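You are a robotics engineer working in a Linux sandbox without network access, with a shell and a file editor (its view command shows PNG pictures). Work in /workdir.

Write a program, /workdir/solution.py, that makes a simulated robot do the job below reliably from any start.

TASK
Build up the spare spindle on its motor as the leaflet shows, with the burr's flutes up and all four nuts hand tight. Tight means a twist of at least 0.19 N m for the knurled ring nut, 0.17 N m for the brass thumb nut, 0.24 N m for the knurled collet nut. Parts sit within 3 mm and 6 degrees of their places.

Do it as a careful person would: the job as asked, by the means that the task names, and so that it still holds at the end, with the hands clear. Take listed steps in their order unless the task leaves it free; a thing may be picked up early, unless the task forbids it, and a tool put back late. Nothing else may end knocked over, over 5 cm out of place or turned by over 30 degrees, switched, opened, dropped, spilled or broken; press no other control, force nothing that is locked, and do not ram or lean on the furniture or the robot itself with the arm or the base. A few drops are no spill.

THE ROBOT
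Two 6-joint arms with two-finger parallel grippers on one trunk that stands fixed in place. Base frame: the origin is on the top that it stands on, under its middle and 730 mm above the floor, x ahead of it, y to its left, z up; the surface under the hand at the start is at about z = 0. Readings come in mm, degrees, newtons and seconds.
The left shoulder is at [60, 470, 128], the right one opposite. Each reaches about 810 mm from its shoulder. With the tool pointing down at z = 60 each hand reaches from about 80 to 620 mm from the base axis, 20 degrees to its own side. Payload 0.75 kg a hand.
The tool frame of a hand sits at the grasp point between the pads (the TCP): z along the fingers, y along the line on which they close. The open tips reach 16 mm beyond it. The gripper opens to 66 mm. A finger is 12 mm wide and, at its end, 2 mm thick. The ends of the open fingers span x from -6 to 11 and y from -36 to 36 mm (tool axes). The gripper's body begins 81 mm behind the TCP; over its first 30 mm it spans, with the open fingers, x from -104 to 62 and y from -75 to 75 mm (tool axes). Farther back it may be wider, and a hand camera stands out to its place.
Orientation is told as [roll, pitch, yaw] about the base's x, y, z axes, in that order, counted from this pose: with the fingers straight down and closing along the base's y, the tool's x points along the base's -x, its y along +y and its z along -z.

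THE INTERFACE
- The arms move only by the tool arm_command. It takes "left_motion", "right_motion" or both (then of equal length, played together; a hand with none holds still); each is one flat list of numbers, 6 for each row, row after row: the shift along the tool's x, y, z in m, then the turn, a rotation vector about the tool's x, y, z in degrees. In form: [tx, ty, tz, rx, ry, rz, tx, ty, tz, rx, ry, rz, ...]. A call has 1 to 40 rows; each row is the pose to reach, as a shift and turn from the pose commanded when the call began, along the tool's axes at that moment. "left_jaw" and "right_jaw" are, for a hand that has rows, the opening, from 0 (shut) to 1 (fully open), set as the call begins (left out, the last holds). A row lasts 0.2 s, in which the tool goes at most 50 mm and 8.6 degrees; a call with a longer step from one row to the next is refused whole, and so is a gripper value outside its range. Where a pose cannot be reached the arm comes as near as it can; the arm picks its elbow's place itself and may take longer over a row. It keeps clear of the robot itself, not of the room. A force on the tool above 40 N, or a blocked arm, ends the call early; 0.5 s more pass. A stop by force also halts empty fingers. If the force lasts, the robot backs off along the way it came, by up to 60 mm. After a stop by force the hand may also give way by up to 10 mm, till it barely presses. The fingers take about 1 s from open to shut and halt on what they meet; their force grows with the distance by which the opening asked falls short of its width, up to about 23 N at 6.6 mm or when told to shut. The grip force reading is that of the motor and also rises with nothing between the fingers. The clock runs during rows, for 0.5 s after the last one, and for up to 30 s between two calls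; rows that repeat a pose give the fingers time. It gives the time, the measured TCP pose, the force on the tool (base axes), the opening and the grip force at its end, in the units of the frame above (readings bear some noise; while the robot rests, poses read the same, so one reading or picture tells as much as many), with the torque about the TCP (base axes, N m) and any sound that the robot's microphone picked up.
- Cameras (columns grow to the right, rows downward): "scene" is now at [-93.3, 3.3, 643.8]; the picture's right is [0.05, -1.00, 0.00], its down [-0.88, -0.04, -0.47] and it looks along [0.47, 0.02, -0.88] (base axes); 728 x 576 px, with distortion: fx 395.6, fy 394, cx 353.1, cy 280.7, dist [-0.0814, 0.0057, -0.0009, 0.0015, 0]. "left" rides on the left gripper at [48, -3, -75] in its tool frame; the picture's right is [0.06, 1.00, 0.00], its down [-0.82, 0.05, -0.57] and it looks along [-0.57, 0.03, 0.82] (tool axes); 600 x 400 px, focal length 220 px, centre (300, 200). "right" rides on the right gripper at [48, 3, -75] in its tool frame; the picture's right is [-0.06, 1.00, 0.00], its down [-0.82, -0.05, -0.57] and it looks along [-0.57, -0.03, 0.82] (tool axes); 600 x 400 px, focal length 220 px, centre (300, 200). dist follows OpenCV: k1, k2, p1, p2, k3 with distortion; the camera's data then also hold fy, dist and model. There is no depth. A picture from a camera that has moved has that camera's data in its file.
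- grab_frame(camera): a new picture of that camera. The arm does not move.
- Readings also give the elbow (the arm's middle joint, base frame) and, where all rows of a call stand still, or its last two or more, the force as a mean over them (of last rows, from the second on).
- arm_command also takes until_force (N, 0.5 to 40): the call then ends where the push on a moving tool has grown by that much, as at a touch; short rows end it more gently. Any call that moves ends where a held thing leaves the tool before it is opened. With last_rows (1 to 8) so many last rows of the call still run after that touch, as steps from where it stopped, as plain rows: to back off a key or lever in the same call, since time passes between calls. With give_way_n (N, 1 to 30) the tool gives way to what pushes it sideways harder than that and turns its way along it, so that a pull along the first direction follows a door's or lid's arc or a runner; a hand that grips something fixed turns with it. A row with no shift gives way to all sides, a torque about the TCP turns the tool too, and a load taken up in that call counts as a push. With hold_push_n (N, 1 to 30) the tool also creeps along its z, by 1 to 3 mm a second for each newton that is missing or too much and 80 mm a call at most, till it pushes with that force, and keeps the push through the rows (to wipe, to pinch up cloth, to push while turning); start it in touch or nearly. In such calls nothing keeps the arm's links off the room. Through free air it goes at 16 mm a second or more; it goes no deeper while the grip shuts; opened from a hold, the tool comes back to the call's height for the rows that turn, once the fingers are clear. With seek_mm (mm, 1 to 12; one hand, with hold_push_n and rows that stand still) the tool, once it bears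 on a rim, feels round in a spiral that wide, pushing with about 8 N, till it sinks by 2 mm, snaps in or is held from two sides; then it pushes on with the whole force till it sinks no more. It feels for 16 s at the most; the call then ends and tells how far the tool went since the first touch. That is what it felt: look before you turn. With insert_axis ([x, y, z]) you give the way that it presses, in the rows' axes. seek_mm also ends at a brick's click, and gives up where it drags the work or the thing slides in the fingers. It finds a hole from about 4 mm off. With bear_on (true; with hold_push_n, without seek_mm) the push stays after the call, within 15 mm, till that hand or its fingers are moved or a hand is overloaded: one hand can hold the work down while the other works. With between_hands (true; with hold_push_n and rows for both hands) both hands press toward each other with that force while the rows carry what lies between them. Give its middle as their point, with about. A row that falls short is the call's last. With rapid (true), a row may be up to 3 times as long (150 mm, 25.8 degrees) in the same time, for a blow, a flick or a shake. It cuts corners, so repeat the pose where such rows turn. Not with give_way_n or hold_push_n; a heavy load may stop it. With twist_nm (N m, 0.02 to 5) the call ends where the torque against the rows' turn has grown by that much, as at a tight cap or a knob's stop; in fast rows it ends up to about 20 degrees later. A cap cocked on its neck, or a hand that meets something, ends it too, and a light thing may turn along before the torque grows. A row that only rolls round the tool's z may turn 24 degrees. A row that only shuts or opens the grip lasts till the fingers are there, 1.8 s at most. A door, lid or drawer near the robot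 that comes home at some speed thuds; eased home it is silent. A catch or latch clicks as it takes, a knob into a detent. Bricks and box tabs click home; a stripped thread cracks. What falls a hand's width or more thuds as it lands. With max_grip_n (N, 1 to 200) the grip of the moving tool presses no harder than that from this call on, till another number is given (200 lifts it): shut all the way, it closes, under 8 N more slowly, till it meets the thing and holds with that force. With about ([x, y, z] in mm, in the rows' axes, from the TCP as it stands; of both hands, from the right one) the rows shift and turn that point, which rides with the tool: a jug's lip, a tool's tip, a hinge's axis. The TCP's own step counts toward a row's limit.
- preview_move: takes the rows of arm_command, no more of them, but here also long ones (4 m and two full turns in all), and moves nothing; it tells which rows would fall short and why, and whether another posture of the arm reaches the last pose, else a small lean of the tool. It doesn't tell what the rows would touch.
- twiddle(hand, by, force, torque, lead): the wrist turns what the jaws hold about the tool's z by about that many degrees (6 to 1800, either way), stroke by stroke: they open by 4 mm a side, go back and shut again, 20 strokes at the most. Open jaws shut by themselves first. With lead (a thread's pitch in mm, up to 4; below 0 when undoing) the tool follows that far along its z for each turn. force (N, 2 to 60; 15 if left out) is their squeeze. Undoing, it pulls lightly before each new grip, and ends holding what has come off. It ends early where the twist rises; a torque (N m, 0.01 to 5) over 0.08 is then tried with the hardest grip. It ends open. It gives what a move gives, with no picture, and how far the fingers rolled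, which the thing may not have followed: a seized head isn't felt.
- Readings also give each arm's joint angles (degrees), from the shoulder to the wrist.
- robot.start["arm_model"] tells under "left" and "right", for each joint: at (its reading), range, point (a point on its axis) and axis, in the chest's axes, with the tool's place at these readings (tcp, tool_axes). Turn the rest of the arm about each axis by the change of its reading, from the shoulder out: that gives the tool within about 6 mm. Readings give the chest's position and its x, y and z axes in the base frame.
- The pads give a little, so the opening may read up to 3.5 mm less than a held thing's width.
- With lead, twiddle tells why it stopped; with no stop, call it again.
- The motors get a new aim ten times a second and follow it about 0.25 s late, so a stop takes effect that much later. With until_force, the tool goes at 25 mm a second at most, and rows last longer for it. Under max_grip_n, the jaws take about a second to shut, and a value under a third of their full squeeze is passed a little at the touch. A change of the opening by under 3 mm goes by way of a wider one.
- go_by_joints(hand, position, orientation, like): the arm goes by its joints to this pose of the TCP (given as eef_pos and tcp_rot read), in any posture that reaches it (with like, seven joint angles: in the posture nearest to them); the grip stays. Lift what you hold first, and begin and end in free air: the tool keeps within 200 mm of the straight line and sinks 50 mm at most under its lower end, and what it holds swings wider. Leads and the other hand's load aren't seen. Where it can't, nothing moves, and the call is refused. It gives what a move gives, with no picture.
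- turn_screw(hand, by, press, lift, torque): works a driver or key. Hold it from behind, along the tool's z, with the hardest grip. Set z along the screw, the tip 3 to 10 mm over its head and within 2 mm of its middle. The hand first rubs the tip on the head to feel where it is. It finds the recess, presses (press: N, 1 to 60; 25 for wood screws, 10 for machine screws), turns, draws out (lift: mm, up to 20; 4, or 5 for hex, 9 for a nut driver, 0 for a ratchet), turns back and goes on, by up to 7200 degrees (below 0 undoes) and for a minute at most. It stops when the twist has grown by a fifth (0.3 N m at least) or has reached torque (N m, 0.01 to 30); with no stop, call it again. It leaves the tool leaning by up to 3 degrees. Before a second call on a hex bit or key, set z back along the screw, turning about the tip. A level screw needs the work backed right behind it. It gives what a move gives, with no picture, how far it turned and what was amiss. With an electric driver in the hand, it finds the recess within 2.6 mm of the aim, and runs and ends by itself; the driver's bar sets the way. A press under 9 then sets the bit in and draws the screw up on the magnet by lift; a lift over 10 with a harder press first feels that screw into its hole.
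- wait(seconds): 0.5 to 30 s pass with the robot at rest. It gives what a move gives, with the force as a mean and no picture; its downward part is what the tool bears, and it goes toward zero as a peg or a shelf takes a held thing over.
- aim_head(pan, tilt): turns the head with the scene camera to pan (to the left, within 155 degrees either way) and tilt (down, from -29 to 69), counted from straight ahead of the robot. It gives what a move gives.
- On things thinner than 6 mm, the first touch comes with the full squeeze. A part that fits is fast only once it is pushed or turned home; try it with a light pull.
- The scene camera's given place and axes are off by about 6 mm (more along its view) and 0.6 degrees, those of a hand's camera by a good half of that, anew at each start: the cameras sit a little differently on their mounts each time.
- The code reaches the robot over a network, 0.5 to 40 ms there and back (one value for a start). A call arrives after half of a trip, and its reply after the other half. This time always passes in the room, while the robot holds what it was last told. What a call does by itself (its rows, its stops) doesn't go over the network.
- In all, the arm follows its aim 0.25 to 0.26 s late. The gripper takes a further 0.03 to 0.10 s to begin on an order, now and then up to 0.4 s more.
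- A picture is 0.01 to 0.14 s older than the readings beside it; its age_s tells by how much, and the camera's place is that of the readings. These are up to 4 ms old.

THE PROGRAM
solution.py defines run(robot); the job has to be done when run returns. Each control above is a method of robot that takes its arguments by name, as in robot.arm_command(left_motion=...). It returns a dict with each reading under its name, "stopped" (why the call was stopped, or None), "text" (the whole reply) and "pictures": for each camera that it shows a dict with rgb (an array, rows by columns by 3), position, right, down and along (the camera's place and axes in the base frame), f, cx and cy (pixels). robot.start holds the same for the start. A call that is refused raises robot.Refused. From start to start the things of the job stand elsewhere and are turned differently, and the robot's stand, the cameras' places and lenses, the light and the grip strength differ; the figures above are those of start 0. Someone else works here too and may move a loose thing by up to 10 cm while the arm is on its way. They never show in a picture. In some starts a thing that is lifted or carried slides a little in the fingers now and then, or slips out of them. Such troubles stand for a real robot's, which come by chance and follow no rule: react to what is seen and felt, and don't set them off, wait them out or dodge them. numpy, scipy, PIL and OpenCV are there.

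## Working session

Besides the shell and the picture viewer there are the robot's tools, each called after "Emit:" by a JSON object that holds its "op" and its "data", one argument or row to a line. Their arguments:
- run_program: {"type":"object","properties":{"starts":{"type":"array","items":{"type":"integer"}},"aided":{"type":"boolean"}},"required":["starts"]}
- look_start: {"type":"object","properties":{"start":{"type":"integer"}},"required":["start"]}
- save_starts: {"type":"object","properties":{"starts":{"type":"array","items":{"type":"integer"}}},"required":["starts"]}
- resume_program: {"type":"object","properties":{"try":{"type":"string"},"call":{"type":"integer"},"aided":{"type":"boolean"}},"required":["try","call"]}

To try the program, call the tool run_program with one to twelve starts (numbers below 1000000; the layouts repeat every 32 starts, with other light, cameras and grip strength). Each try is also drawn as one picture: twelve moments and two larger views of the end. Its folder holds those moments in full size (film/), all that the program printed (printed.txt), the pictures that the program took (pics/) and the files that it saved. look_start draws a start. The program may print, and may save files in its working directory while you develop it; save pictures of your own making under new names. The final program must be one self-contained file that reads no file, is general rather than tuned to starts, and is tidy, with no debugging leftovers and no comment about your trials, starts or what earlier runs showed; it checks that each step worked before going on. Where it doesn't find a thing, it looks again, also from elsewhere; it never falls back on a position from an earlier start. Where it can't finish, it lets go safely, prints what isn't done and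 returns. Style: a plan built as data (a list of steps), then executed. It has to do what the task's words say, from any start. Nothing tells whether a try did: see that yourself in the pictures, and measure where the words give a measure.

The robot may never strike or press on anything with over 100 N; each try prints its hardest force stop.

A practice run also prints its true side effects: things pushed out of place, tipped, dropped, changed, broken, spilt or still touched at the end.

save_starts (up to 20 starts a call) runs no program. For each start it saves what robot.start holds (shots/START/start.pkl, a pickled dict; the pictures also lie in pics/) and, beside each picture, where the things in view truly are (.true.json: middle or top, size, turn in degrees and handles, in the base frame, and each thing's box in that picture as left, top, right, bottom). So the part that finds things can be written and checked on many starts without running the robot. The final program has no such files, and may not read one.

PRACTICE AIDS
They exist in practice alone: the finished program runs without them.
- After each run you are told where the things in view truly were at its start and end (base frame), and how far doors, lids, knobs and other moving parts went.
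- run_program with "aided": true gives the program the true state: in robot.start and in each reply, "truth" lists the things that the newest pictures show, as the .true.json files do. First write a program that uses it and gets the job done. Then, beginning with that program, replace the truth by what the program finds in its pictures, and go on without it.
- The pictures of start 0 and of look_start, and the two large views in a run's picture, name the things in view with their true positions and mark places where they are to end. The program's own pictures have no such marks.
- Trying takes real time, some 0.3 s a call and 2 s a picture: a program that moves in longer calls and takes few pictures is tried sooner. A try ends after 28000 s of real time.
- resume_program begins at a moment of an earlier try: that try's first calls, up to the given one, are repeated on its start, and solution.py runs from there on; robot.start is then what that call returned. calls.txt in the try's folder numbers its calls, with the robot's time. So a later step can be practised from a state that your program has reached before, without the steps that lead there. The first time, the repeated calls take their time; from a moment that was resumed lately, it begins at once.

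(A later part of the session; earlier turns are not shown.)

```bash
cd /workdir/dev; cat a_geom.py b_shape.py c_view.py
```

```text
"""Builds up the spare spindle on its motor, step by step as the leaflet shows.

Every part is known by its shape. It is found in the pictures, fitted edge by edge,
picked up, measured again in the fingers and led to its place by eye and by feel.
Lengths are in mm and angles in degrees; a pose is a 4 x 4 matrix.
"""
import functools
import itertools
import math
from dataclasses import dataclass, field

import cv2
import numpy as np
from scipy.spatial.transform import Rotation

# ---------------------------------------------------------------- poses

UP = np.array([0.0, 0.0, 1.0])
DOWN = np.diag([-1.0, 1.0, -1.0])
HANDS = ("left", "right")
norm = np.linalg.norm


def turn(vector):
    return cv2.Rodrigues(np.radians(np.asarray(vector, float)))[0]


def rx(angle):
    return turn((angle, 0, 0))


def ry(angle):
    return turn((0, angle, 0))


def rz(angle):
    return turn((0, 0, angle))


def rotvec(R):
    return Rotation.from_matrix(R[:3, :3]).as_rotvec(degrees=True)


def pose(R=np.eye(3), p=(0, 0, 0)):
    T = np.eye(4)
    T[:3, :3], T[:3, 3] = R, p
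    return T


def shift(x=0.0, y=0.0, z=0.0):
    return pose(p=(x, y, z))


def inv(T):
    return pose(T[:3, :3].T, -T[:3, :3].T @ T[:3, 3])


def carry(T, points):
    return np.asarray(points, float) @ T[:3, :3].T + T[:3, 3]


def nudged(T, step):
    """T shifted by step[:3] and turned by step[3:], along its own axes."""
    return T @ pose(turn(step[3:]), step[:3])


def between(A, B):
    """The step that nudges A into B."""
    D = inv(A) @ B
    return np.r_[D[:3, 3], rotvec(D)]


def unit(v):
    return v / np.maximum(norm(v, axis=-1, keepdims=True), 1e-9)


def angle(a, b):
    return float(np.degrees(np.arccos(np.clip(unit(a) @ unit(b), -1, 1))))


def swing(a, b):
    """The least rotation that turns direction a into b."""
    axis = np.cross(a, b)
    if norm(axis) < 1e-9:
        axis = np.cross(a, (1.0, 0.3, 0.1))
    return turn(unit(axis) * angle(a, b))


def heading(v):
    return float(np.degrees(np.arctan2(v[1], v[0])))


def level(degrees):
    return rz(degrees)[:, 0]


def wrap(degrees, period=360.0):
    return (degrees + period / 2) % period - period / 2
from a_geom import *

# ---------------------------------------------------------------- shapes

QUARTER_TURN = rz(-90)
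SLABS = np.array([[1, 0], [0, 1], [0.5 ** 0.5, 0.5 ** 0.5], [0.5 ** 0.5, -0.5 ** 0.5]])


@functools.cache
def round_about(core, radius, step):
    """Points of a rectangle, and normals that lead from them to evenly spread points of its swollen outline."""
    count = max(2, round(np.pi * radius / 2 / step))
    turned = (np.arange(4 * count) + 0.5) * np.pi / 2 / count
    out = np.c_[np.cos(turned), np.sin(turned), 0 * turned]
    base = np.sign(out) * (*core, 0)
    for k, side in itertools.product((0, 1), (-1, 1)):
        count = round(2 * core[k] / step)
        way = np.tile(side * np.eye(3)[1 - k], (count, 1))
        along = np.outer((np.arange(count) + 0.5) * 2 / max(count, 1) - 1, core[k] * np.eye(3)[k])
        base, out = np.r_[base, along + way * core[1 - k]], np.r_[out, way]
    return base, out


@dataclass
class Solid:
    """An upright piece: a rectangle of half sides `core`, swollen by `r` (`r_top` at its top)."""
    z0: float
    z1: float
    r: float
    core: tuple = (0.0, 0.0)
    at: tuple = (0.0, 0.0)
    r_top: float = None
    holes: tuple = ()        # (x, y, radius), open at the top
    holes_below: tuple = None
    lines: tuple = ()        # (z, radius) of painted rings
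    rims: tuple = (True, True)
    bevel: float = 0.0       # by which the lower edges seem to stand above the foot

    def __post_init__(self):
        self.r_top = self.r if self.r_top is None else self.r_top
        self.holes_below = self.holes if self.holes_below is None else self.holes_below

    def outline(self, r, z, step):
        """Points round the piece at height z, and the outward normal at each."""
        base, out = round_about(self.core, self.r, step)
        return base + r * out + (*self.at, z), out

    def edges(self, eye, step):
        """(points, tangents) of the rims and flanks that face the eye."""
        found = []
        slope = (self.r_top - self.r) / (self.z1 - self.z0)
        faces = ((self.z0, self.r, -1, self.holes_below), (self.z1, self.r_top, 1, self.holes))
        for (z, r, way, holes), sharp in zip(faces, self.rims):
            facing = (eye[2] - z) * way > 0
            if sharp:
                p, out = self.outline(r, z + self.bevel * (way < 0), step)
                keep = facing | (((eye - p) * (out - slope * UP)).sum(1) > 0)
                found.append((p[keep], out[keep] @ QUARTER_TURN))
            rings = [(*self.at, radius) for height, radius in self.lines if height == z and facing]
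            for x, y, radius in list(holes) + rings:
                p, out = Solid(0, 1, radius, at=(x, y)).outline(radius, z + self.bevel * (way < 0), step * 0.7)
                found.append((p, out @ QUARTER_TURN))
        n = max(1, round((self.z1 - self.z0) / step))
        rise = (np.arange(n) + 0.5) / n * (self.z1 - self.z0)
        for corner in itertools.product((-1, 1), repeat=2) if any(self.core) else [(0, 0)]:
            centre = np.multiply(corner, self.core) + self.at
            to_eye = eye[:2] - centre
            cosine = (self.r + slope * (eye[2] - self.z0)) / max(norm(to_eye), 1e-6)
            for side in (-1, 1) if abs(cosine) < 0.97 else ():
                out = level(heading(to_eye) + side * np.degrees(np.arccos(cosine)))
                if (out[:2] * corner >= 0).all():
                    along = UP + slope * out
                    found.append((np.r_[centre, self.z0] + self.r * out + rise[:, None] * along, np.tile(along, (n, 1))))
        return found

    def hides(self, points, eye, skin=0.2):
        """Which of the points this piece hides from the eye."""
        p = points - (*self.at, 0)
        d = eye - points
        d[np.abs(d) < 1e-9] = 1e-9
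        r = min(self.r, self.r_top) - skin
        ends = np.array([(self.z0 + skin - p[:, 2]) / d[:, 2], (self.z1 - skin - p[:, 2]) / d[:, 2]])
        near, far = np.maximum(ends.min(0), 0), np.minimum(ends.max(0), 1)
        if any(self.core):
            half = np.abs(SLABS) @ self.core + r * np.abs(SLABS).max(1)
            off, rate = p[:, :2] @ SLABS.T, d[:, :2] @ SLABS.T + 1e-12
            mid, span = -off / rate, half / np.abs(rate)
            near, far = np.maximum(near, (mid - span).max(1)), np.minimum(far, (mid + span).min(1))
        else:
            a, b = (d[:, :2] ** 2).sum(1), (p[:, :2] * d[:, :2]).sum(1)
            span = np.sqrt(np.maximum(b * b - a * ((p[:, :2] ** 2).sum(1) - r * r), 0))
            near, far = np.maximum(near, (-b - span) / a), np.minimum(far, (-b + span) / a)
        hidden = far > near + 1e-6
        for (x, y, above), (_, _, below) in zip(self.holes, self.holes_below):
            ends = points + np.array([near, far])[:, :, None] * d
            bore = np.where(ends[..., 2] > (self.z0 + self.z1) / 2, above, below) + skin
            hidden &= (np.hypot(ends[..., 0] - x, ends[..., 1] - y) > bore).any(0)
        return hidden

    def skin(self, step):
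        """Points spread over the flank and the two faces, with their normals."""
        found = []
        for t in np.linspace(0, 1, max(2, round((self.z1 - self.z0) / step) + 1)):
            found.append(self.outline(self.r + t * (self.r_top - self.r), self.z0 + t * (self.z1 - self.z0), step))
        half = np.add(self.core, max(self.r, self.r_top))
        xy = np.array(list(itertools.product(*(np.linspace(-h, h, max(3, round(2 * h / step) + 1)) for h in half)))) + self.at
        for z, r, way, holes in ((self.z0, self.r, -1, self.holes_below), (self.z1, self.r_top, 1, self.holes)):
            keep = norm(np.maximum(np.abs(xy - self.at) - self.core, 0), axis=1) < r
            for x, y, radius in holes:
                keep &= norm(xy - (x, y), axis=1) > radius
            found.append((np.c_[xy[keep], np.full(keep.sum(), z)], np.tile(way * UP, (keep.sum(), 1))))
        return tuple(np.concatenate(part) for part in zip(*found))


class Shape:
    """A rigid body made of solids."""

    def __init__(self, *solids):
        self.solids = solids
        corners = np.array([(*(np.add(s.at, way * np.add(s.core, max(s.r, s.r_top)))), z)
                            for s in solids for way, z in ((-1, s.z0), (1, s.z1))])
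        self.low, self.high = corners.min(0), corners.max(0)
        self.middle, self.radius = (self.low + self.high) / 2, norm(self.high - self.low) / 2

    @functools.cache
    def skin(self, step):
        return tuple(np.concatenate(part) for part in zip(*(solid.skin(step) for solid in self.solids)))

    def cloud(self):
        return Cloud(self.skin(4)[0])

    def hides(self, points, eye):
        return np.any([solid.hides(points, eye) for solid in self.solids], axis=0)

    def edges(self, eye, step):
        """Points and tangents of the edges that show from the eye."""
        found = [edge for solid in self.solids for edge in solid.edges(eye, step)]
        points, tangents = (np.concatenate(part) for part in zip(*found))
        keep = ~self.hides(points, eye)
        return points[keep], tangents[keep]


@dataclass(eq=False)
class Body:
    """A shape at its place."""
    shape: Shape
    T: np.ndarray

    @property
    def middle(self):
        return carry(self.T, self.shape.middle)

    def hides(self, points, eye):
        rays, to_middle = eye - points, self.middle - points
        along = np.clip((rays * to_middle).sum(1) / (rays ** 2).sum(1), 0, 1)
        near = norm(to_middle - along[:, None] * rays, axis=1) < self.shape.radius
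        if near.any():
            near[near] = self.shape.hides(carry(inv(self.T), points[near]), carry(inv(self.T), eye))
        return near


class Cloud:
    """Points in small bunches, so that those far from anything are passed over at once."""

    def __init__(self, points, size=16):
        bunches = [points]
        while len(bunches[0]) > size:
            bunches = [half for bunch in bunches
                       for half in np.array_split(bunch[np.argsort(bunch[:, np.ptp(bunch, axis=0).argmax()])], 2)]
        self.bunches = np.array([bunch[np.arange(size) % len(bunch)] for bunch in bunches])
        self.middles = self.bunches.mean(1)
        self.radii = norm(self.bunches - self.middles[:, None], axis=2).max(1)


class Obstacles:
    """The solids of some bodies, for asking how near things come to them."""

    def __init__(self, bodies):
        pairs = [(body, solid) for body in bodies for solid in body.shape.solids]
        self.into = np.array([inv(body.T @ shift(*s.at, (s.z0 + s.z1) / 2))[:3] for body, s in pairs])
        self.sizes = np.array([(*s.core, (s.z1 - s.z0) / 2, max(s.r, s.r_top)) for _, s in pairs])

    @staticmethod
    def outside(into, sizes, points):
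        x, y, z = np.moveaxis(np.abs(into[:, :, :3] @ np.swapaxes(points, -1, -2) + into[:, :, 3:]) - sizes[:, :3, None], 1, 0)
        side = np.sqrt(np.maximum(x, 0) ** 2 + np.maximum(y, 0) ** 2) + np.minimum(np.maximum(x, y), 0) - sizes[:, 3:]
        return np.sqrt(np.maximum(side, 0) ** 2 + np.maximum(z, 0) ** 2) + np.minimum(np.maximum(side, z), 0)

    def distance(self, points):
        """How far each point is from the nearest solid (negative inside)."""
        return self.outside(self.into, self.sizes, points).min(0)

    def room(self, cloud, T, within=12.0):
        """How near a cloud at the pose T comes; more than `within` is not worked out."""
        into = self.into @ T
        rough = self.outside(into, self.sizes, cloud.middles)
        solids, bunches = np.nonzero(rough - cloud.radii < min(within, (rough + cloud.radii).min()))
        return self.outside(into[solids], self.sizes[solids], cloud.bunches[bunches]).min(initial=within)
from b_shape import *

# ---------------------------------------------------------------- pictures


class View:
    """One picture, and where its camera stood."""

    def __init__(self, picture, camera):
        self.f, self.centre = picture["f"], np.array([picture["cx"], picture["cy"]]) - 0.5
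        self.camera = camera
        rgb = np.ascontiguousarray(picture["rgb"][:, :, :3])
        if picture.get("dist") is not None:
            given, plain = (np.array([[self.f, 0, self.centre[0]], [0, fy, self.centre[1]], [0, 0, 1]])
                            for fy in (picture.get("fy", self.f), self.f))
            rgb = cv2.undistort(rgb, given, np.array(picture["dist"], float), None, plain)
        self.rgb = rgb
        self.soft = cv2.GaussianBlur(rgb.astype(np.float32), (0, 0), 0.6)
        self.size = np.array(rgb.shape[1::-1])
        self.open = np.pad(np.ones(self.size[::-1] - 8, np.uint8), 4)

    @property
    def eye(self):
        return self.camera[:3, 3]

    def project(self, points):
        q = carry(inv(self.camera), points)
        return np.where(q[..., 2:] > 5, q[..., :2] / np.maximum(q[..., 2:], 5) * self.f + self.centre, -1e4)

    def rays(self, uv):
        uv = (np.asarray(uv, float) - self.centre) / self.f
        return np.concatenate([uv, np.ones_like(uv[..., :1])], -1) @ self.camera[:3, :3].T

    def on_level(self, uv, z):
        rays = self.rays(uv)
        return self.eye + rays * (z - self.eye[2]) / np.minimum(rays[..., 2:], -1e-6)

    def read(self, image, uv):
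        u, v = (np.clip(uv[..., k] + 0.5, 0, self.size[k] - 1).astype(np.int32) for k in (0, 1))
        return image[v, u]

    def outline(self, points, grow=0):
        """A mask of the hull of the points."""
        uv, mask = self.project(points), np.zeros_like(self.open)
        uv = np.clip(uv[uv[:, 0] > -1e4], -9000, 9000)
        if len(uv) > 2:
            hull = cv2.convexHull(uv.round().astype(np.int32))
            cv2.fillConvexPoly(mask, hull, 1)
            cv2.polylines(mask, [hull], True, 1, 2 * grow + 1)
        return mask

    def shows(self, points, covers=()):
        seen = self.read(self.open, self.project(points)) > 0
        for body in covers:
            if seen.any():
                seen[seen] = ~body.hides(points[seen], self.eye)
        return seen

    def grain(self):
        """At each pixel a vector: its length tells how clear the edge is, its angle is twice the edge's."""
        light = np.log(cv2.GaussianBlur(self.soft, (0, 0), 0.7) + 25)
        gx, gy = (cv2.Sobel(light, -1, k, 1 - k, scale=1 / 8) for k in (1, 0))
        xx, yy, xy = (cv2.transform(a * b, np.ones((1, 3))) for a, b in ((gx, gx), (gy, gy), (gx, gy)))
        scale = self.open / (xx + yy + 0.05 ** 2)
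        return cv2.GaussianBlur(cv2.merge([(xx - yy) * scale, 2 * xy * scale]), (0, 0), 1.0)

    def trace(self, body, covers=(), spacing=3.0):
        """The body's edges that this picture should show, in the body's frame."""
        eye = carry(inv(body.T), self.eye)
        step = 1.2 ** round(math.log(max(spacing * norm(eye - body.shape.middle) / self.f, 1.0), 1.2))
        points, tangents = body.shape.edges(eye, step)
        keep = self.shows(carry(body.T, points), covers)
        return points[keep], tangents[keep]

    def linearise(self, T, points, tangents):
        """Pixels and normals of edge points, and how the pixels move as the body is nudged."""
        X = inv(self.camera) @ T
        q = carry(X, points)
        depth = np.maximum(q[:, 2:], 5)
        flat = q[:, :2] / depth
        by_shift = (X[None, :2, :3] - flat[:, :, None] * X[2, :3]) * (self.f / depth)[:, :, None]
        by_turn = np.radians(np.cross(points[:, None], by_shift))
        along = unit((by_shift * tangents[:, None]).sum(2))
        return flat * self.f + self.centre, along[:, ::-1] * (1, -1), np.concatenate([by_shift, by_turn], 2)

    def nearest_edges(self, uv, normals, reach):
        """For each pixel the way along its normal to an edge, and how clear that edge is."""
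        s = np.arange(-reach - 1, reach + 1.01, 0.5)
        at = (uv[:, None] + s[None, :, None] * normals[:, None]).astype(np.float32)
        colours = cv2.remap(self.soft, at, None, cv2.INTER_CUBIC, borderMode=cv2.BORDER_REPLICATE)
        slope = norm(colours[:, 2:] - colours[:, :-2], axis=2)
        peak = (slope[:, 1:-1] >= slope[:, 2:]) & (slope[:, 1:-1] > slope[:, :-2])
        merit = peak * np.minimum(slope[:, 1:-1], 25) * np.exp(-(s[2:-2] / reach) ** 2)
        i, k = np.arange(len(uv)), merit.argmax(1) + 1
        before, top, after = slope[i, k - 1], slope[i, k], slope[i, k + 1]
        way = s[k + 1] + 0.25 * (before - after) / np.minimum(before - 2 * top + after, -1e-6)
        return np.clip(way, -reach, reach), np.clip((top - 2) / 8, 0, 1) * (merit.max(1) > 0)


def edge_scores(body, views, steps, covers=(), spacing=4.0):
    """For each nudge of the body, how much edge lies under its edges; and how many points were tried."""
    scores, count = np.zeros(len(steps)), 0
    for view in views:
        points, tangents = view.trace(body, covers, spacing)
        uv, normals, moves = view.linearise(body.T, points, tangents)
        twice = np.c_[normals[:, 0] ** 2 - normals[:, 1] ** 2, 2 * normals[:, 0] * normals[:, 1]].astype(np.float32)
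        if len(points):
            moved = cv2.gemm(steps.astype(np.float32), moves.reshape(-1, 6).T.astype(np.float32), 1, None, 0)
            found = cv2.remap(view.grain, moved.reshape(len(steps), -1, 2) + uv.astype(np.float32), None, cv2.INTER_NEAREST)
            scores += np.einsum("mnk,nk->m", found, twice)
        count += len(points)
    return scores, count


@dataclass
class Fit:
    T: np.ndarray
    sharpness: np.ndarray     # inverse covariance that the edges alone give
    share: float              # of the edge points that were found
    count: int


def fit(body, views, spread, covers=(), reaches=(4, 3, 2, 1.5), start=None, spacing=3.0):
    """Lays the body's edges on those of the pictures; `spread` is the covariance of body.T."""
    T, belief = body.T if start is None else start, np.linalg.inv(spread)
    for index, reach in enumerate(reaches):
        if index in (0, len(reaches) - 2):
            traces = [(view, *view.trace(Body(body.shape, T), covers, spacing)) for view in views]
        rows = []
        for view, points, tangents in traces:
            if len(points):
                uv, normals, moves = view.linearise(T, points, tangents)
                rows.append(((moves * normals[:, :, None]).sum(1), *view.nearest_edges(uv, normals, reach)))
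        if not rows:
            return Fit(T, np.zeros((6, 6)), 0.0, 0)
        J, way, clear = (np.concatenate(part) for part in zip(*rows))
        step, pull = np.zeros(6), belief @ between(T, body.T)
        for _ in range(5):
            weight = clear / (1 + ((way - J @ step) / (0.2 + reach / 4)) ** 2) ** 2
            sharpness = J.T @ (J * weight[:, None])
            step = np.linalg.solve(sharpness + belief, J.T @ (weight * way) + pull)
        T = nudged(T, step)
    return Fit(T, sharpness, float(np.mean(clear * (np.abs(way - J @ step) < 0.7))), len(way))


def scatter(spread, count):
    """Nudges drawn from a covariance, the same ones at each call."""
    return np.random.default_rng(0).multivariate_normal(np.zeros(6), spread, count, method="eigh")


def spread_of(*sigmas):
    return np.diag(np.square(np.array(sigmas, float)))


def spread_about(spread, T):
    """A covariance of nudges of the pose T, told as nudges of the frame that T is given in."""
    R = T[:3, :3]
    A = np.block([[R, np.radians(np.cross(T[:3, 3], R.T).T)], [np.zeros((3, 3)), R]])
    return A @ spread @ A.T
```

```bash
cd /workdir/dev; cat d_arm.py e_parts.py
```

```text
from c_view import *

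# ---------------------------------------------------------------- the arms

SHOULDERS = {"left": np.array([60.0, 470.0, 128.0]), "right": np.array([60.0, -470.0, 128.0])}
UPPER_ARM, ELBOW_OFFSET, FOREARM, WRIST = 300.0, 60.0, 300.0, 199.7
LOWEST = np.array([-170.0, -100.0, 22.0, -165.0, 12.0, -168.0])
HIGHEST = np.array([170.0, 67.0, 165.0, 165.0, 121.0, 168.0])
LENSES = {"left": pose(turn((-28.07, -26.44, 83.62)), (47.9, -3.0, -74.0)),
          "right": pose(turn((-26.87, -28.49, 90.17)), (47.9, 2.9, -74.3))}
JAW, TIP = 66.0, 16.2
PLAY = np.array([0.17, 0.62, 0.3, 0.11, 0.15, 0.06])      # by which friction holds each joint back

# The arm as a chain of single motions: (which of the six, joint or None, fixed amount, how far it may be off).
CHAIN = (
    (0, None, 0, 7.0), (1, None, 0, 7.0), (2, None, 0, 4.0), (3, None, 0, 0.4), (4, None, 0, 0.4),
    (5, 0, 0, 2.2), (3, None, 0, 0.3), (0, None, 0, 1.0), (4, 1, 0, 1.2),
    (0, None, ELBOW_OFFSET, 1.0), (2, None, UPPER_ARM, 2.0), (3, None, 0, 0.15), (4, 2, 0, 1.2),
    (2, None, FOREARM, 2.0), (0, None, 0, 0.5), (1, None, 0, 0.7), (5, 3, 0, 2.2), (4, 4, 0, 2.2),
    (3, None, 0, 0.15), (2, None, WRIST, 1.5), (5, 5, 0, 3.0))
JOINTS = [k for k, link in enumerate(CHAIN) if link[1] is not None]
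DOUBT = np.array([link[3] for link in CHAIN] + [0.6, 0.6, 0.6, 0.3, 0.3, 0.3])

# One finger: x, y outward from the pad, z. Its outline at some heights, and the edges its camera sees.
FINGER = ((16.5, -4.0, 8.0, 0.0, 2.0), (-35.0, -19.5, 19.0, 4.8, 24.5), (-55.0, -26.0, 22.0, 6.8, 32.0),
          (-81.0, -26.0, 24.0, 8.0, 36.0))
FINGER_EDGES = np.array([
    [5.85, 0, 16.14, -3.85, 0.2, 16.18], [-2.26, 0.39, 14.43, -24.19, 6.18, -49.54],
    [8.36, 1.7, 16.81, 18.8, 24.29, -35.02], [7.1, 5.1, -27.69, 10.64, 7.33, -46.91],
    [13.28, 7.07, -46.35, 20.61, 8.16, -54.19], [7.47, 8.07, -55.4, 18.69, 8.37, -55.26]]).reshape(-1, 2, 3)
PALM = Shape(Solid(-108, -81, 2, (21, 73)), Solid(-200, -108, 10, (22, 32)),
             Solid(-105, -72, 2, (15, 16), (45, 0)), Solid(-86, -74, 4, (18, 0), (18, 0)),
             Solid(-150, -105, 2, (38, 21), (-64, 0)))


def link_pose(which, amount):
    T = np.eye(4)
    if which < 3:
        T[which, 3] = amount
    else:
        i, j, c, s = (which + 1) % 3, (which + 2) % 3, math.cos(math.radians(amount)), math.sin(math.radians(amount))
        T[i, i], T[i, j], T[j, i], T[j, j] = c, -s, s, c
    return T


def link_poses(shoulder, q, errors=np.zeros(len(CHAIN))):
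    """The frame after each motion of the chain; the last one is the tool."""
    frames = [shoulder]
    for (which, joint, amount, _), error in zip(CHAIN, errors):
        amount = (amount if joint is None else q[joint]) + error
        frames.append(frames[-1] @ link_pose(which, amount) if amount else frames[-1])
    return frames[1:]


def joints_for(T):
    """Joint angles that put the tool of a faultless arm at T, told from its shoulder; the elbow is up."""
    x, y, z = (T[:3, 3] - WRIST * T[:3, 2]).tolist()
    upper, offset = math.hypot(UPPER_ARM, ELBOW_OFFSET), math.atan2(ELBOW_OFFSET, UPPER_ARM)
    bend = math.acos(min(1, max(-1, (x * x + y * y + z * z - upper ** 2 - FOREARM ** 2) / (2 * upper * FOREARM))))
    lift = math.atan2(math.hypot(x, y), z) - math.atan2(FOREARM * math.sin(bend), upper + FOREARM * math.cos(bend))
    waist = math.atan2(y, x)
    c, s, cf, sf = math.cos(waist), math.sin(waist), math.cos(lift + bend), math.sin(lift + bend)
    M = (np.array([[c * cf, s * cf, -sf], [-s, c, 0], [c * sf, s * sf, cf]]) @ T[:3, :3]).tolist()
    return np.degrees([waist, lift - offset, bend + offset,
                       math.atan2(M[1][2], M[0][2]), math.acos(max(-1, min(1, M[2][2]))), math.atan2(M[2][1], -M[2][0])])


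def joint_room(q):
    """Degrees between a posture and the nearest limit."""
    return float(np.minimum(q - LOWEST, HIGHEST - q).min())


def both_fingers(points, gap):
    points = points + (0, gap / 2, 0)
    return np.r_[points, points * (1, -1, 1)]


@functools.cache
def finger_skin():
    heights = np.r_[np.arange(16.5, -8, -3.0), np.arange(-11, -82, -7.0)]
    rings = np.array([np.interp(-heights, -np.array(FINGER)[:, 0], column) for column in np.array(FINGER).T]).T
    return np.array([(x, y, z) for z, x0, x1, y0, y1 in rings
                     for x in np.linspace(x0, x1, 7) for y in np.linspace(y0, y1, 4)
                     if x in (x0, x1) or y in (y0, y1)])


@functools.cache
def hand_clouds(*gaps):
    """The fingertips at these openings, and the rest of the hand."""
    fingers = np.concatenate([both_fingers(finger_skin(), gap) for gap in gaps])
    tips = fingers[:, 2] > -5
    return Cloud(fingers[tips]), Cloud(np.r_[fingers[~tips], PALM.skin(6)[0]], 32)


class FingerEdges:
    """The open fingers as a shape that can be fitted in their own camera's picture."""
    middle = np.zeros(3)

    @staticmethod
    def edges(eye, step):
        share = np.linspace(0.12, 0.88, 14)[:, None, None]
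        points = (FINGER_EDGES[:, 0] * (1 - share) + FINGER_EDGES[:, 1] * share).reshape(-1, 3)
        tangents = np.tile(unit(FINGER_EDGES[:, 1] - FINGER_EDGES[:, 0]), (len(share), 1))
        return both_fingers(points, JAW), both_fingers(tangents, 0)


def camera_of(picture):
    axes = np.c_[picture["right"], picture["down"], picture["along"]]
    return pose(Rotation.from_matrix(axes).as_matrix(), picture["position"])


class Arm:
    """One arm: where its tool truly is, learnt from its pictures of the motor, and how to move it there.

    True poses are told in the motor's frame; `q` are joint angles as the motors read them.
    """

    def __init__(self, robot, hand, stand):
        self.robot, self.hand = robot, hand
        self.shoulder = pose(p=SHOULDERS[hand])
        self.root = stand @ self.shoulder
        self.note(robot.start)
        self.aim = self.read_pose
        picture = robot.start["pictures"][hand]
        self.told_lens = inv(self.read_pose) @ camera_of(picture)
        self.lens = self.find_lens(picture)
        self.errors, self.doubt = np.zeros(len(DOUBT)), np.diag(DOUBT ** 2)
        self.sights, self.drift = [], np.eye(4)
        self.sag = np.zeros(6)
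        self.load = None          # what it holds, placed in the tool's frame

    # -- readings

    def note(self, reply):
        self.reply = reply
        roll, pitch, yaw = reply[self.hand + "_tcp_rot"]
        self.read_pose = pose(rz(yaw) @ ry(pitch) @ rx(roll) @ DOWN, reply[self.hand + "_eef_pos"])
        self.q = joints_for(inv(self.shoulder) @ self.read_pose)
        self.gap = reply[self.hand + "_finger_gap"]

    @property
    def tool(self):
        return self.tool_at(self.q)

    def tool_at(self, q):
        return self.drift @ link_poses(self.root, q, self.errors)[-1]

    def rough_joints(self, T):
        return joints_for(inv(self.root) @ T) - self.errors[JOINTS]

    def joints(self, T, rounds=3):
        """The readings at which the tool is truly at T."""
        home = inv(self.root)
        q = wanted = joints_for(home @ T)
        for _ in range(rounds):
            q = q + wrap(wanted - joints_for(home @ self.tool_at(q)))
        return q

    # -- learning where the hand is

    def find_lens(self, picture):
        """Where the camera sits on the hand, from the fingers in its picture."""
        view, fingers = View(picture, LENSES[self.hand]), Body(FingerEdges, np.eye(4))
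        steps = np.array([(*xyz, 0, 0, 0) for xyz in itertools.product(np.arange(-11, 11.1, 0.8), repeat=3)])
        start = nudged(fingers.T, steps[edge_scores(fingers, [view], steps)[0].argmax()])
        found = fit(fingers, [view], spread_of(4, 4, 4, 0.15, 0.15, 0.15), start=start)
        return inv(found.T) @ LENSES[self.hand]

    def camera_at(self, q):
        """The camera's pose, and how it moves with each error of the chain."""
        frames = link_poses(self.root, q, self.errors)
        camera = nudged(frames[-1] @ self.lens, self.errors[-6:])
        moves = np.zeros((6, len(DOUBT)))
        for k, (frame, which) in enumerate(zip(frames + [camera] * 6, [link[0] for link in CHAIN] + list(range(6)))):
            axis = frame[:3, which % 3]
            moves[:, k] = np.r_[axis, 0, 0, 0] if which < 3 else np.r_[np.radians(np.cross(frame[:3, 3], axis)), axis]
        return camera, moves

    @property
    def mount(self):
        return nudged(self.lens, self.errors[-6:])

    def snap(self):
        """A new picture, placed by what is known of the arm, with the fingers masked."""
        picture = self.robot.grab_frame(camera=self.hand)["pictures"][self.hand]
        self.q = joints_for(inv(self.shoulder) @ camera_of(picture) @ inv(self.told_lens))
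        view = View(picture, self.mount)
        for finger in np.split(both_fingers(finger_skin(), self.gap), 2):
            view.open[view.outline(finger, 2) > 0] = 0
        view.q, view.camera = self.q, self.camera_at(self.q)[0]
        return view

    def sight(self, view, rig, covers=()):
        """Fits the rig in a picture and learns from it; tells whether it was there."""
        camera, moves = self.camera_at(view.q)
        floor = spread_about(spread_of(0.2, 0.2, 0.2, 0.05, 0.05, 0.05), camera)
        spread = moves @ self.doubt @ moves.T + floor
        view.camera, start, self.drift = camera, rig.T, np.eye(4)
        found = fit(rig, [view], 4 * spread, covers, (3, 2, 1.5), start, 4)
        if found.share < 0.85 or len(self.sights) < 5:
            spread = spread + 9 * floor
            for size in (1.7, 0.15, 0.02):
                steps = scatter(spread * size, 1200)
                start = nudged(start, steps[edge_scores(Body(rig.shape, start), [view], steps, covers, 9)[0].argmax()])
            second = fit(rig, [view], 4 * spread, covers, (6, 4, 3, 2, 1.5), start, 4)
            found = second if second.share > found.share + 0.03 else found
        view.share = found.share
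        if found.share * found.count < (80 if len(self.sights) < 3 else 30) or found.share < 0.45:
            return False
        view.camera = inv(found.T) @ camera
        self.sights.append((view.q, view.camera, np.linalg.solve(np.eye(6) + found.sharpness @ floor, found.sharpness)))
        self.learn()
        self.drift = view.camera @ inv(self.camera_at(view.q)[0])
        return True

    def learn(self):
        """The errors of the chain that best explain all sights so far."""
        for _ in range(3 if len(self.sights) < 6 else 1):
            sharpness, pull = np.diag(DOUBT ** -2), -self.errors / DOUBT ** 2
            for q, seen, weight in self.sights:
                camera, moves = self.camera_at(q)
                miss = between(np.eye(4), seen @ inv(camera))
                if len(self.sights) > 4 and q is not self.sights[-1][0]:
                    weight = weight / (1 + miss @ weight @ miss / 20)
                sharpness += moves.T @ weight @ moves
                pull += moves.T @ weight @ miss
            self.doubt = np.linalg.inv(sharpness)
            self.errors = self.errors + self.doubt @ pull

    # -- moving

    def order(self, aims, jaw=None, **options):
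        """Sends poses, as the robot reads them, as rows. Tells why it stopped, if it did."""
        while aims:
            rows = list(itertools.takewhile(lambda row: norm(row[3:]) < 150, (between(self.aim, T) for T in aims[:40])))
            call = {self.hand + "_motion": (np.array(rows) * (1e-3, 1e-3, 1e-3, 1, 1, 1)).ravel().tolist()}
            if jaw is not None:
                call[self.hand + "_jaw"] = float(np.clip(jaw / JAW, 0, 1))
            self.note(self.robot.arm_command(**call, **options))
            if self.reply["stopped"]:
                self.aim = self.aim_after_stop([self.aim] + aims[:len(rows)])
                return self.reply["stopped"]
            self.aim, aims = aims[len(rows) - 1], aims[len(rows):]
        return None

    def aim_after_stop(self, aims):
        if "row's line" not in self.reply["stopped"]:
            return self.read_pose
        points = [nudged(A, share * between(A, B)) for A, B in itertools.pairwise(aims) for share in np.linspace(0, 1, 21)]
        return min(points, key=lambda T: norm(T[:3, 3] - self.read_pose[:3, 3]))

    def follow(self, path, jaw=None, free=True, **options):
        """Moves through postures. Each joint is aimed past its goal by what its friction takes."""
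        began = stuck = self.q
        told, aims, way = joints_for(inv(self.shoulder) @ self.aim), [self.aim], np.zeros(6)
        for q in path:
            moves = np.abs(q - stuck) > (0.025, 0.04, 0.04, 0.06, 0.06, 0.1)
            way, stuck = np.where(moves, np.sign(q - stuck), way), np.where(moves, q, stuck)
            before, told = told, stuck + self.sag + way * PLAY
            for pieces in itertools.count(1):
                piece = [link_poses(self.shoulder, before + (told - before) * (k + 1) / pieces)[-1] for k in range(pieces)]
                steps = [between(A, B) for A, B in itertools.pairwise(aims[-1:] + piece)]
                if all(norm(step[:3]) < 49.5 and norm(step[3:]) < 8.5 for step in steps):
                    break
            aims += piece
        stopped = self.order(aims[1:], jaw, **options)
        if free and not stopped:
            trust = 0.8 if np.abs(stuck - began).max() > 15 else 0.4
            self.sag = np.clip(self.sag + trust * np.clip(stuck - self.q, -1, 1) * np.abs(way), -2, 2)
        return stopped

    def glide(self, T, step=12.0, jaw=None, rests=0, **options):
        """Moves the tool straight to T, by about `step` a row."""
        start = self.tool
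        move = between(start, T)
        rows = max(1, math.ceil(max(norm(move[:3]), 3 * norm(move[3:])) / step))
        path = [self.joints(nudged(start, move * (k + 1) / rows)) for k in range(rows)]
        return self.follow(path + path[-1:] * rests, jaw, **options)

    def settle(self, T, near=0.5, tries=4):
        """Corrects till the tool is that near T."""
        for _ in range(tries):
            miss = between(self.tool, T)
            if norm(miss[:3]) < near and norm(miss[3:]) < near + 0.3 or self.glide(T):
                break

    def set_jaw(self, opening, rows=1, **options):
        return self.order([self.aim] * rows, opening, **options)

    def reset_aim(self):
        """Gives the arm its aim outright, after a call that has shifted it by an unknown amount."""
        angles = Rotation.from_matrix(self.aim[:3, :3] @ DOWN).as_euler("xyz", degrees=True)
        self.note(self.robot.go_by_joints(hand=self.hand, position=self.aim[:3, 3].tolist(), orientation=angles.tolist()))
from d_arm import *

# ---------------------------------------------------------------- the kit

MAT, FLANGE, SHAFT_STEP, SHAFT_TOP, STUD_TOP = 12.0, 94.1, 164.5, 216.5, 190.5
STUDS, DOWEL_HOLES = ((0, 49), (0, -49)), ((28, 28), (-28, -28))
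BURR_HOLE = (95, -290)

BOARD = Solid(0, MAT, 1, (128, 338), (15.2, 0), rims=(False, True))
RACK = Solid(MAT, 24.2, 3, (17.2, 97), (95, -209.7), rims=(False, True), holes_below=(),
             holes=((95, -130, 4.1), (95, -180, 4.1), (95, -235, 7.5), (*BURR_HOLE, 4.1)))
PLATE = Solid(MAT, 20.2, 2, (56.9, 66.8), rims=(False, True))
RIG = Shape(
    BOARD, RACK, PLATE,
    Solid(MAT, 12.3, 0.2, (7, 75), (-103.8, 0), rims=(False, True)),
    Solid(20, 78.5, 5, (30, 35), rims=(False, False)),
    Solid(78.5, FLANGE, 5.5, (32.5, 54.5), holes=tuple((*at, 4.7) for at in DOWEL_HOLES), holes_below=()),
    Solid(FLANGE, SHAFT_STEP, 12.3),
    Solid(SHAFT_STEP, SHAFT_TOP, 10.7, holes=((0, 0, 8.5),), holes_below=(), rims=(False, True)),
    *(Solid(FLANGE, STUD_TOP, 2.7, at=at) for at in STUDS))


def ring(height, outer, inner, **more):
    return Solid(0, height, outer, holes=((0, 0, inner),), bevel=0.8, **more)


@dataclass(eq=False)
class Kind:
    """A sort of part. Its frame is at the middle of its foot, with z along its axis."""
    name: str
    count: int
    colour: str
    shape: Shape
    width: float                  # where it is pinched
    heights: tuple                # at which it may be pinched, the best one first
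    either_way: bool = False      # it is the same upside down
    round: bool = True            # else it is the same after half a turn


DOWEL = Kind("steel dowel", 2, "steel", Shape(Solid(0, 30, 3.95, bevel=0.7)), 8, (24,), either_way=True)
SHIELD = Kind("end shield", 1, "black", Shape(
    Solid(0, 10.2, 5, (33, 54.8), holes=tuple((*at, 4.3) for at in STUDS) + tuple((*at, 5) for at in DOWEL_HOLES),
          holes_below=()),
    Solid(10.2, 22, 23, holes=((0, 0, 13.5),), holes_below=())), 46, (17,), round=False)
BEARING = Kind("ball bearing", 2, "red", Shape(ring(12, 23.3, 12.8, lines=((12, 15.8), (12, 19.9), (0, 15.8), (0, 19.9)))),
               47, (7,), either_way=True)
SPACER = Kind("brass spacer", 1, "brass", Shape(ring(16, 17, 13)), 34, (9,), either_way=True)
RING_NUT = Kind("knurled ring nut", 1, "blue", Shape(ring(11, 19.7, 12.8)), 40, (6.5,), either_way=True)
HOUSING = Kind("nose housing", 1, "steel", Shape(
    Solid(0, 76, 29, holes=((0, 0, 11.8),), holes_below=((0, 0, 24.4),), bevel=0.5),
    *(Solid(66.3, 76, 2, (9, 15), (0, side * 43), holes=((0, side * 49, 4.9),), holes_below=((0, side * 49, 3.8),))
      for side in (1, -1))), 58, (64, 48, 38, 30), round=False)
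THUMB_NUT = Kind("brass thumb nut", 2, "brass", Shape(
    Solid(0, 4, 7, holes_below=((0, 0, 3.35),)), Solid(4, 15, 10.7, holes=((0, 0, 3.35),), holes_below=())), 22, (10,))
DUST_RING = Kind("dust ring", 1, "orange", Shape(ring(10, 18.9, 11.1)), 38, (6,), either_way=True)
COLLET = Kind("spring collet", 1, "steel", Shape(
    Solid(0, 19, 6.1, r_top=8.3, holes_below=((0, 0, 4.5),), rims=(True, False)),
    Solid(19, 27, 8.3, holes=((0, 0, 3.2),), holes_below=(), rims=(False, True))), 17, (23,))
BURR = Kind("gold trimming burr", 1, "purple", Shape(Solid(0, 36, 3), Solid(36, 41, 4.4), Solid(41, 62, 3.9, rims=(False, True))),
            8, (52,))
COLLET_NUT = Kind("knurled collet nut", 1, "black", Shape(
    Solid(0, 20, 15.7, holes_below=((0, 0, 11),)), Solid(20, 24, 14.6, holes=((0, 0, 5.5),), holes_below=(), rims=(False, True))),
    32, (13,))
KINDS = (SHIELD, HOUSING, BEARING, RING_NUT, DUST_RING, BURR, SPACER, THUMB_NUT, COLLET_NUT, COLLET, DOWEL)


class Part(Body):
    """A part of the kit, where it is thought to be."""

    def __init__(self, kind, T, score=0.0, share=0.0):
        super().__init__(kind.shape, T)
        self.kind, self.score, self.share = kind, score, share
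        self.flat, self.fitted = True, False

    @property
    def tilt(self):
        tilt = angle(self.T[:3, 2], UP)
        return min(tilt, 180 - tilt) if self.kind.either_way else tilt


def ground(xy):
    """The height of what a loose part would rest on."""
    heights = np.zeros(len(xy))
    for solid in (BOARD, RACK, PLATE):
        heights[(np.abs(xy - solid.at) < np.add(solid.core, solid.r)).all(1)] = solid.z1
    return heights


def rested(shape, R, xy):
    """The pose of a shape turned by R and let down with its middle over xy."""
    T = pose(R, np.r_[xy, 0] - R @ shape.middle)
    points = carry(T, shape.skin(4)[0])
    return shift(z=(ground(points[:, :2]) - points[:, 2]).max()) @ T


def fixtures(stand):
    """What the arms must keep off besides the kit: table, walls, leaflet and the robot's own feet."""
    room = Shape(Solid(-40, 0, 1, (900, 1200)), Solid(0, 1200, 1, (900, 50), (0, 640)), Solid(0, 1200, 1, (50, 1200), (430, 0)))
    leaflet = Shape(Solid(0, 130, 1, (130, 275), (300, -290)), Solid(130, 275, 1, (115, 275), (320, -290)))
    mast = Shape(Solid(0, 25, 58, at=(8, 0)), Solid(0, 700, 32))
    feet = Shape(*(Solid(0, 15, 112, at=tuple(SHOULDERS[hand][:2])) for hand in HANDS))
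    return [Body(room, np.eye(4)), Body(leaflet, np.eye(4)), Body(mast, stand), Body(feet, stand)]
```

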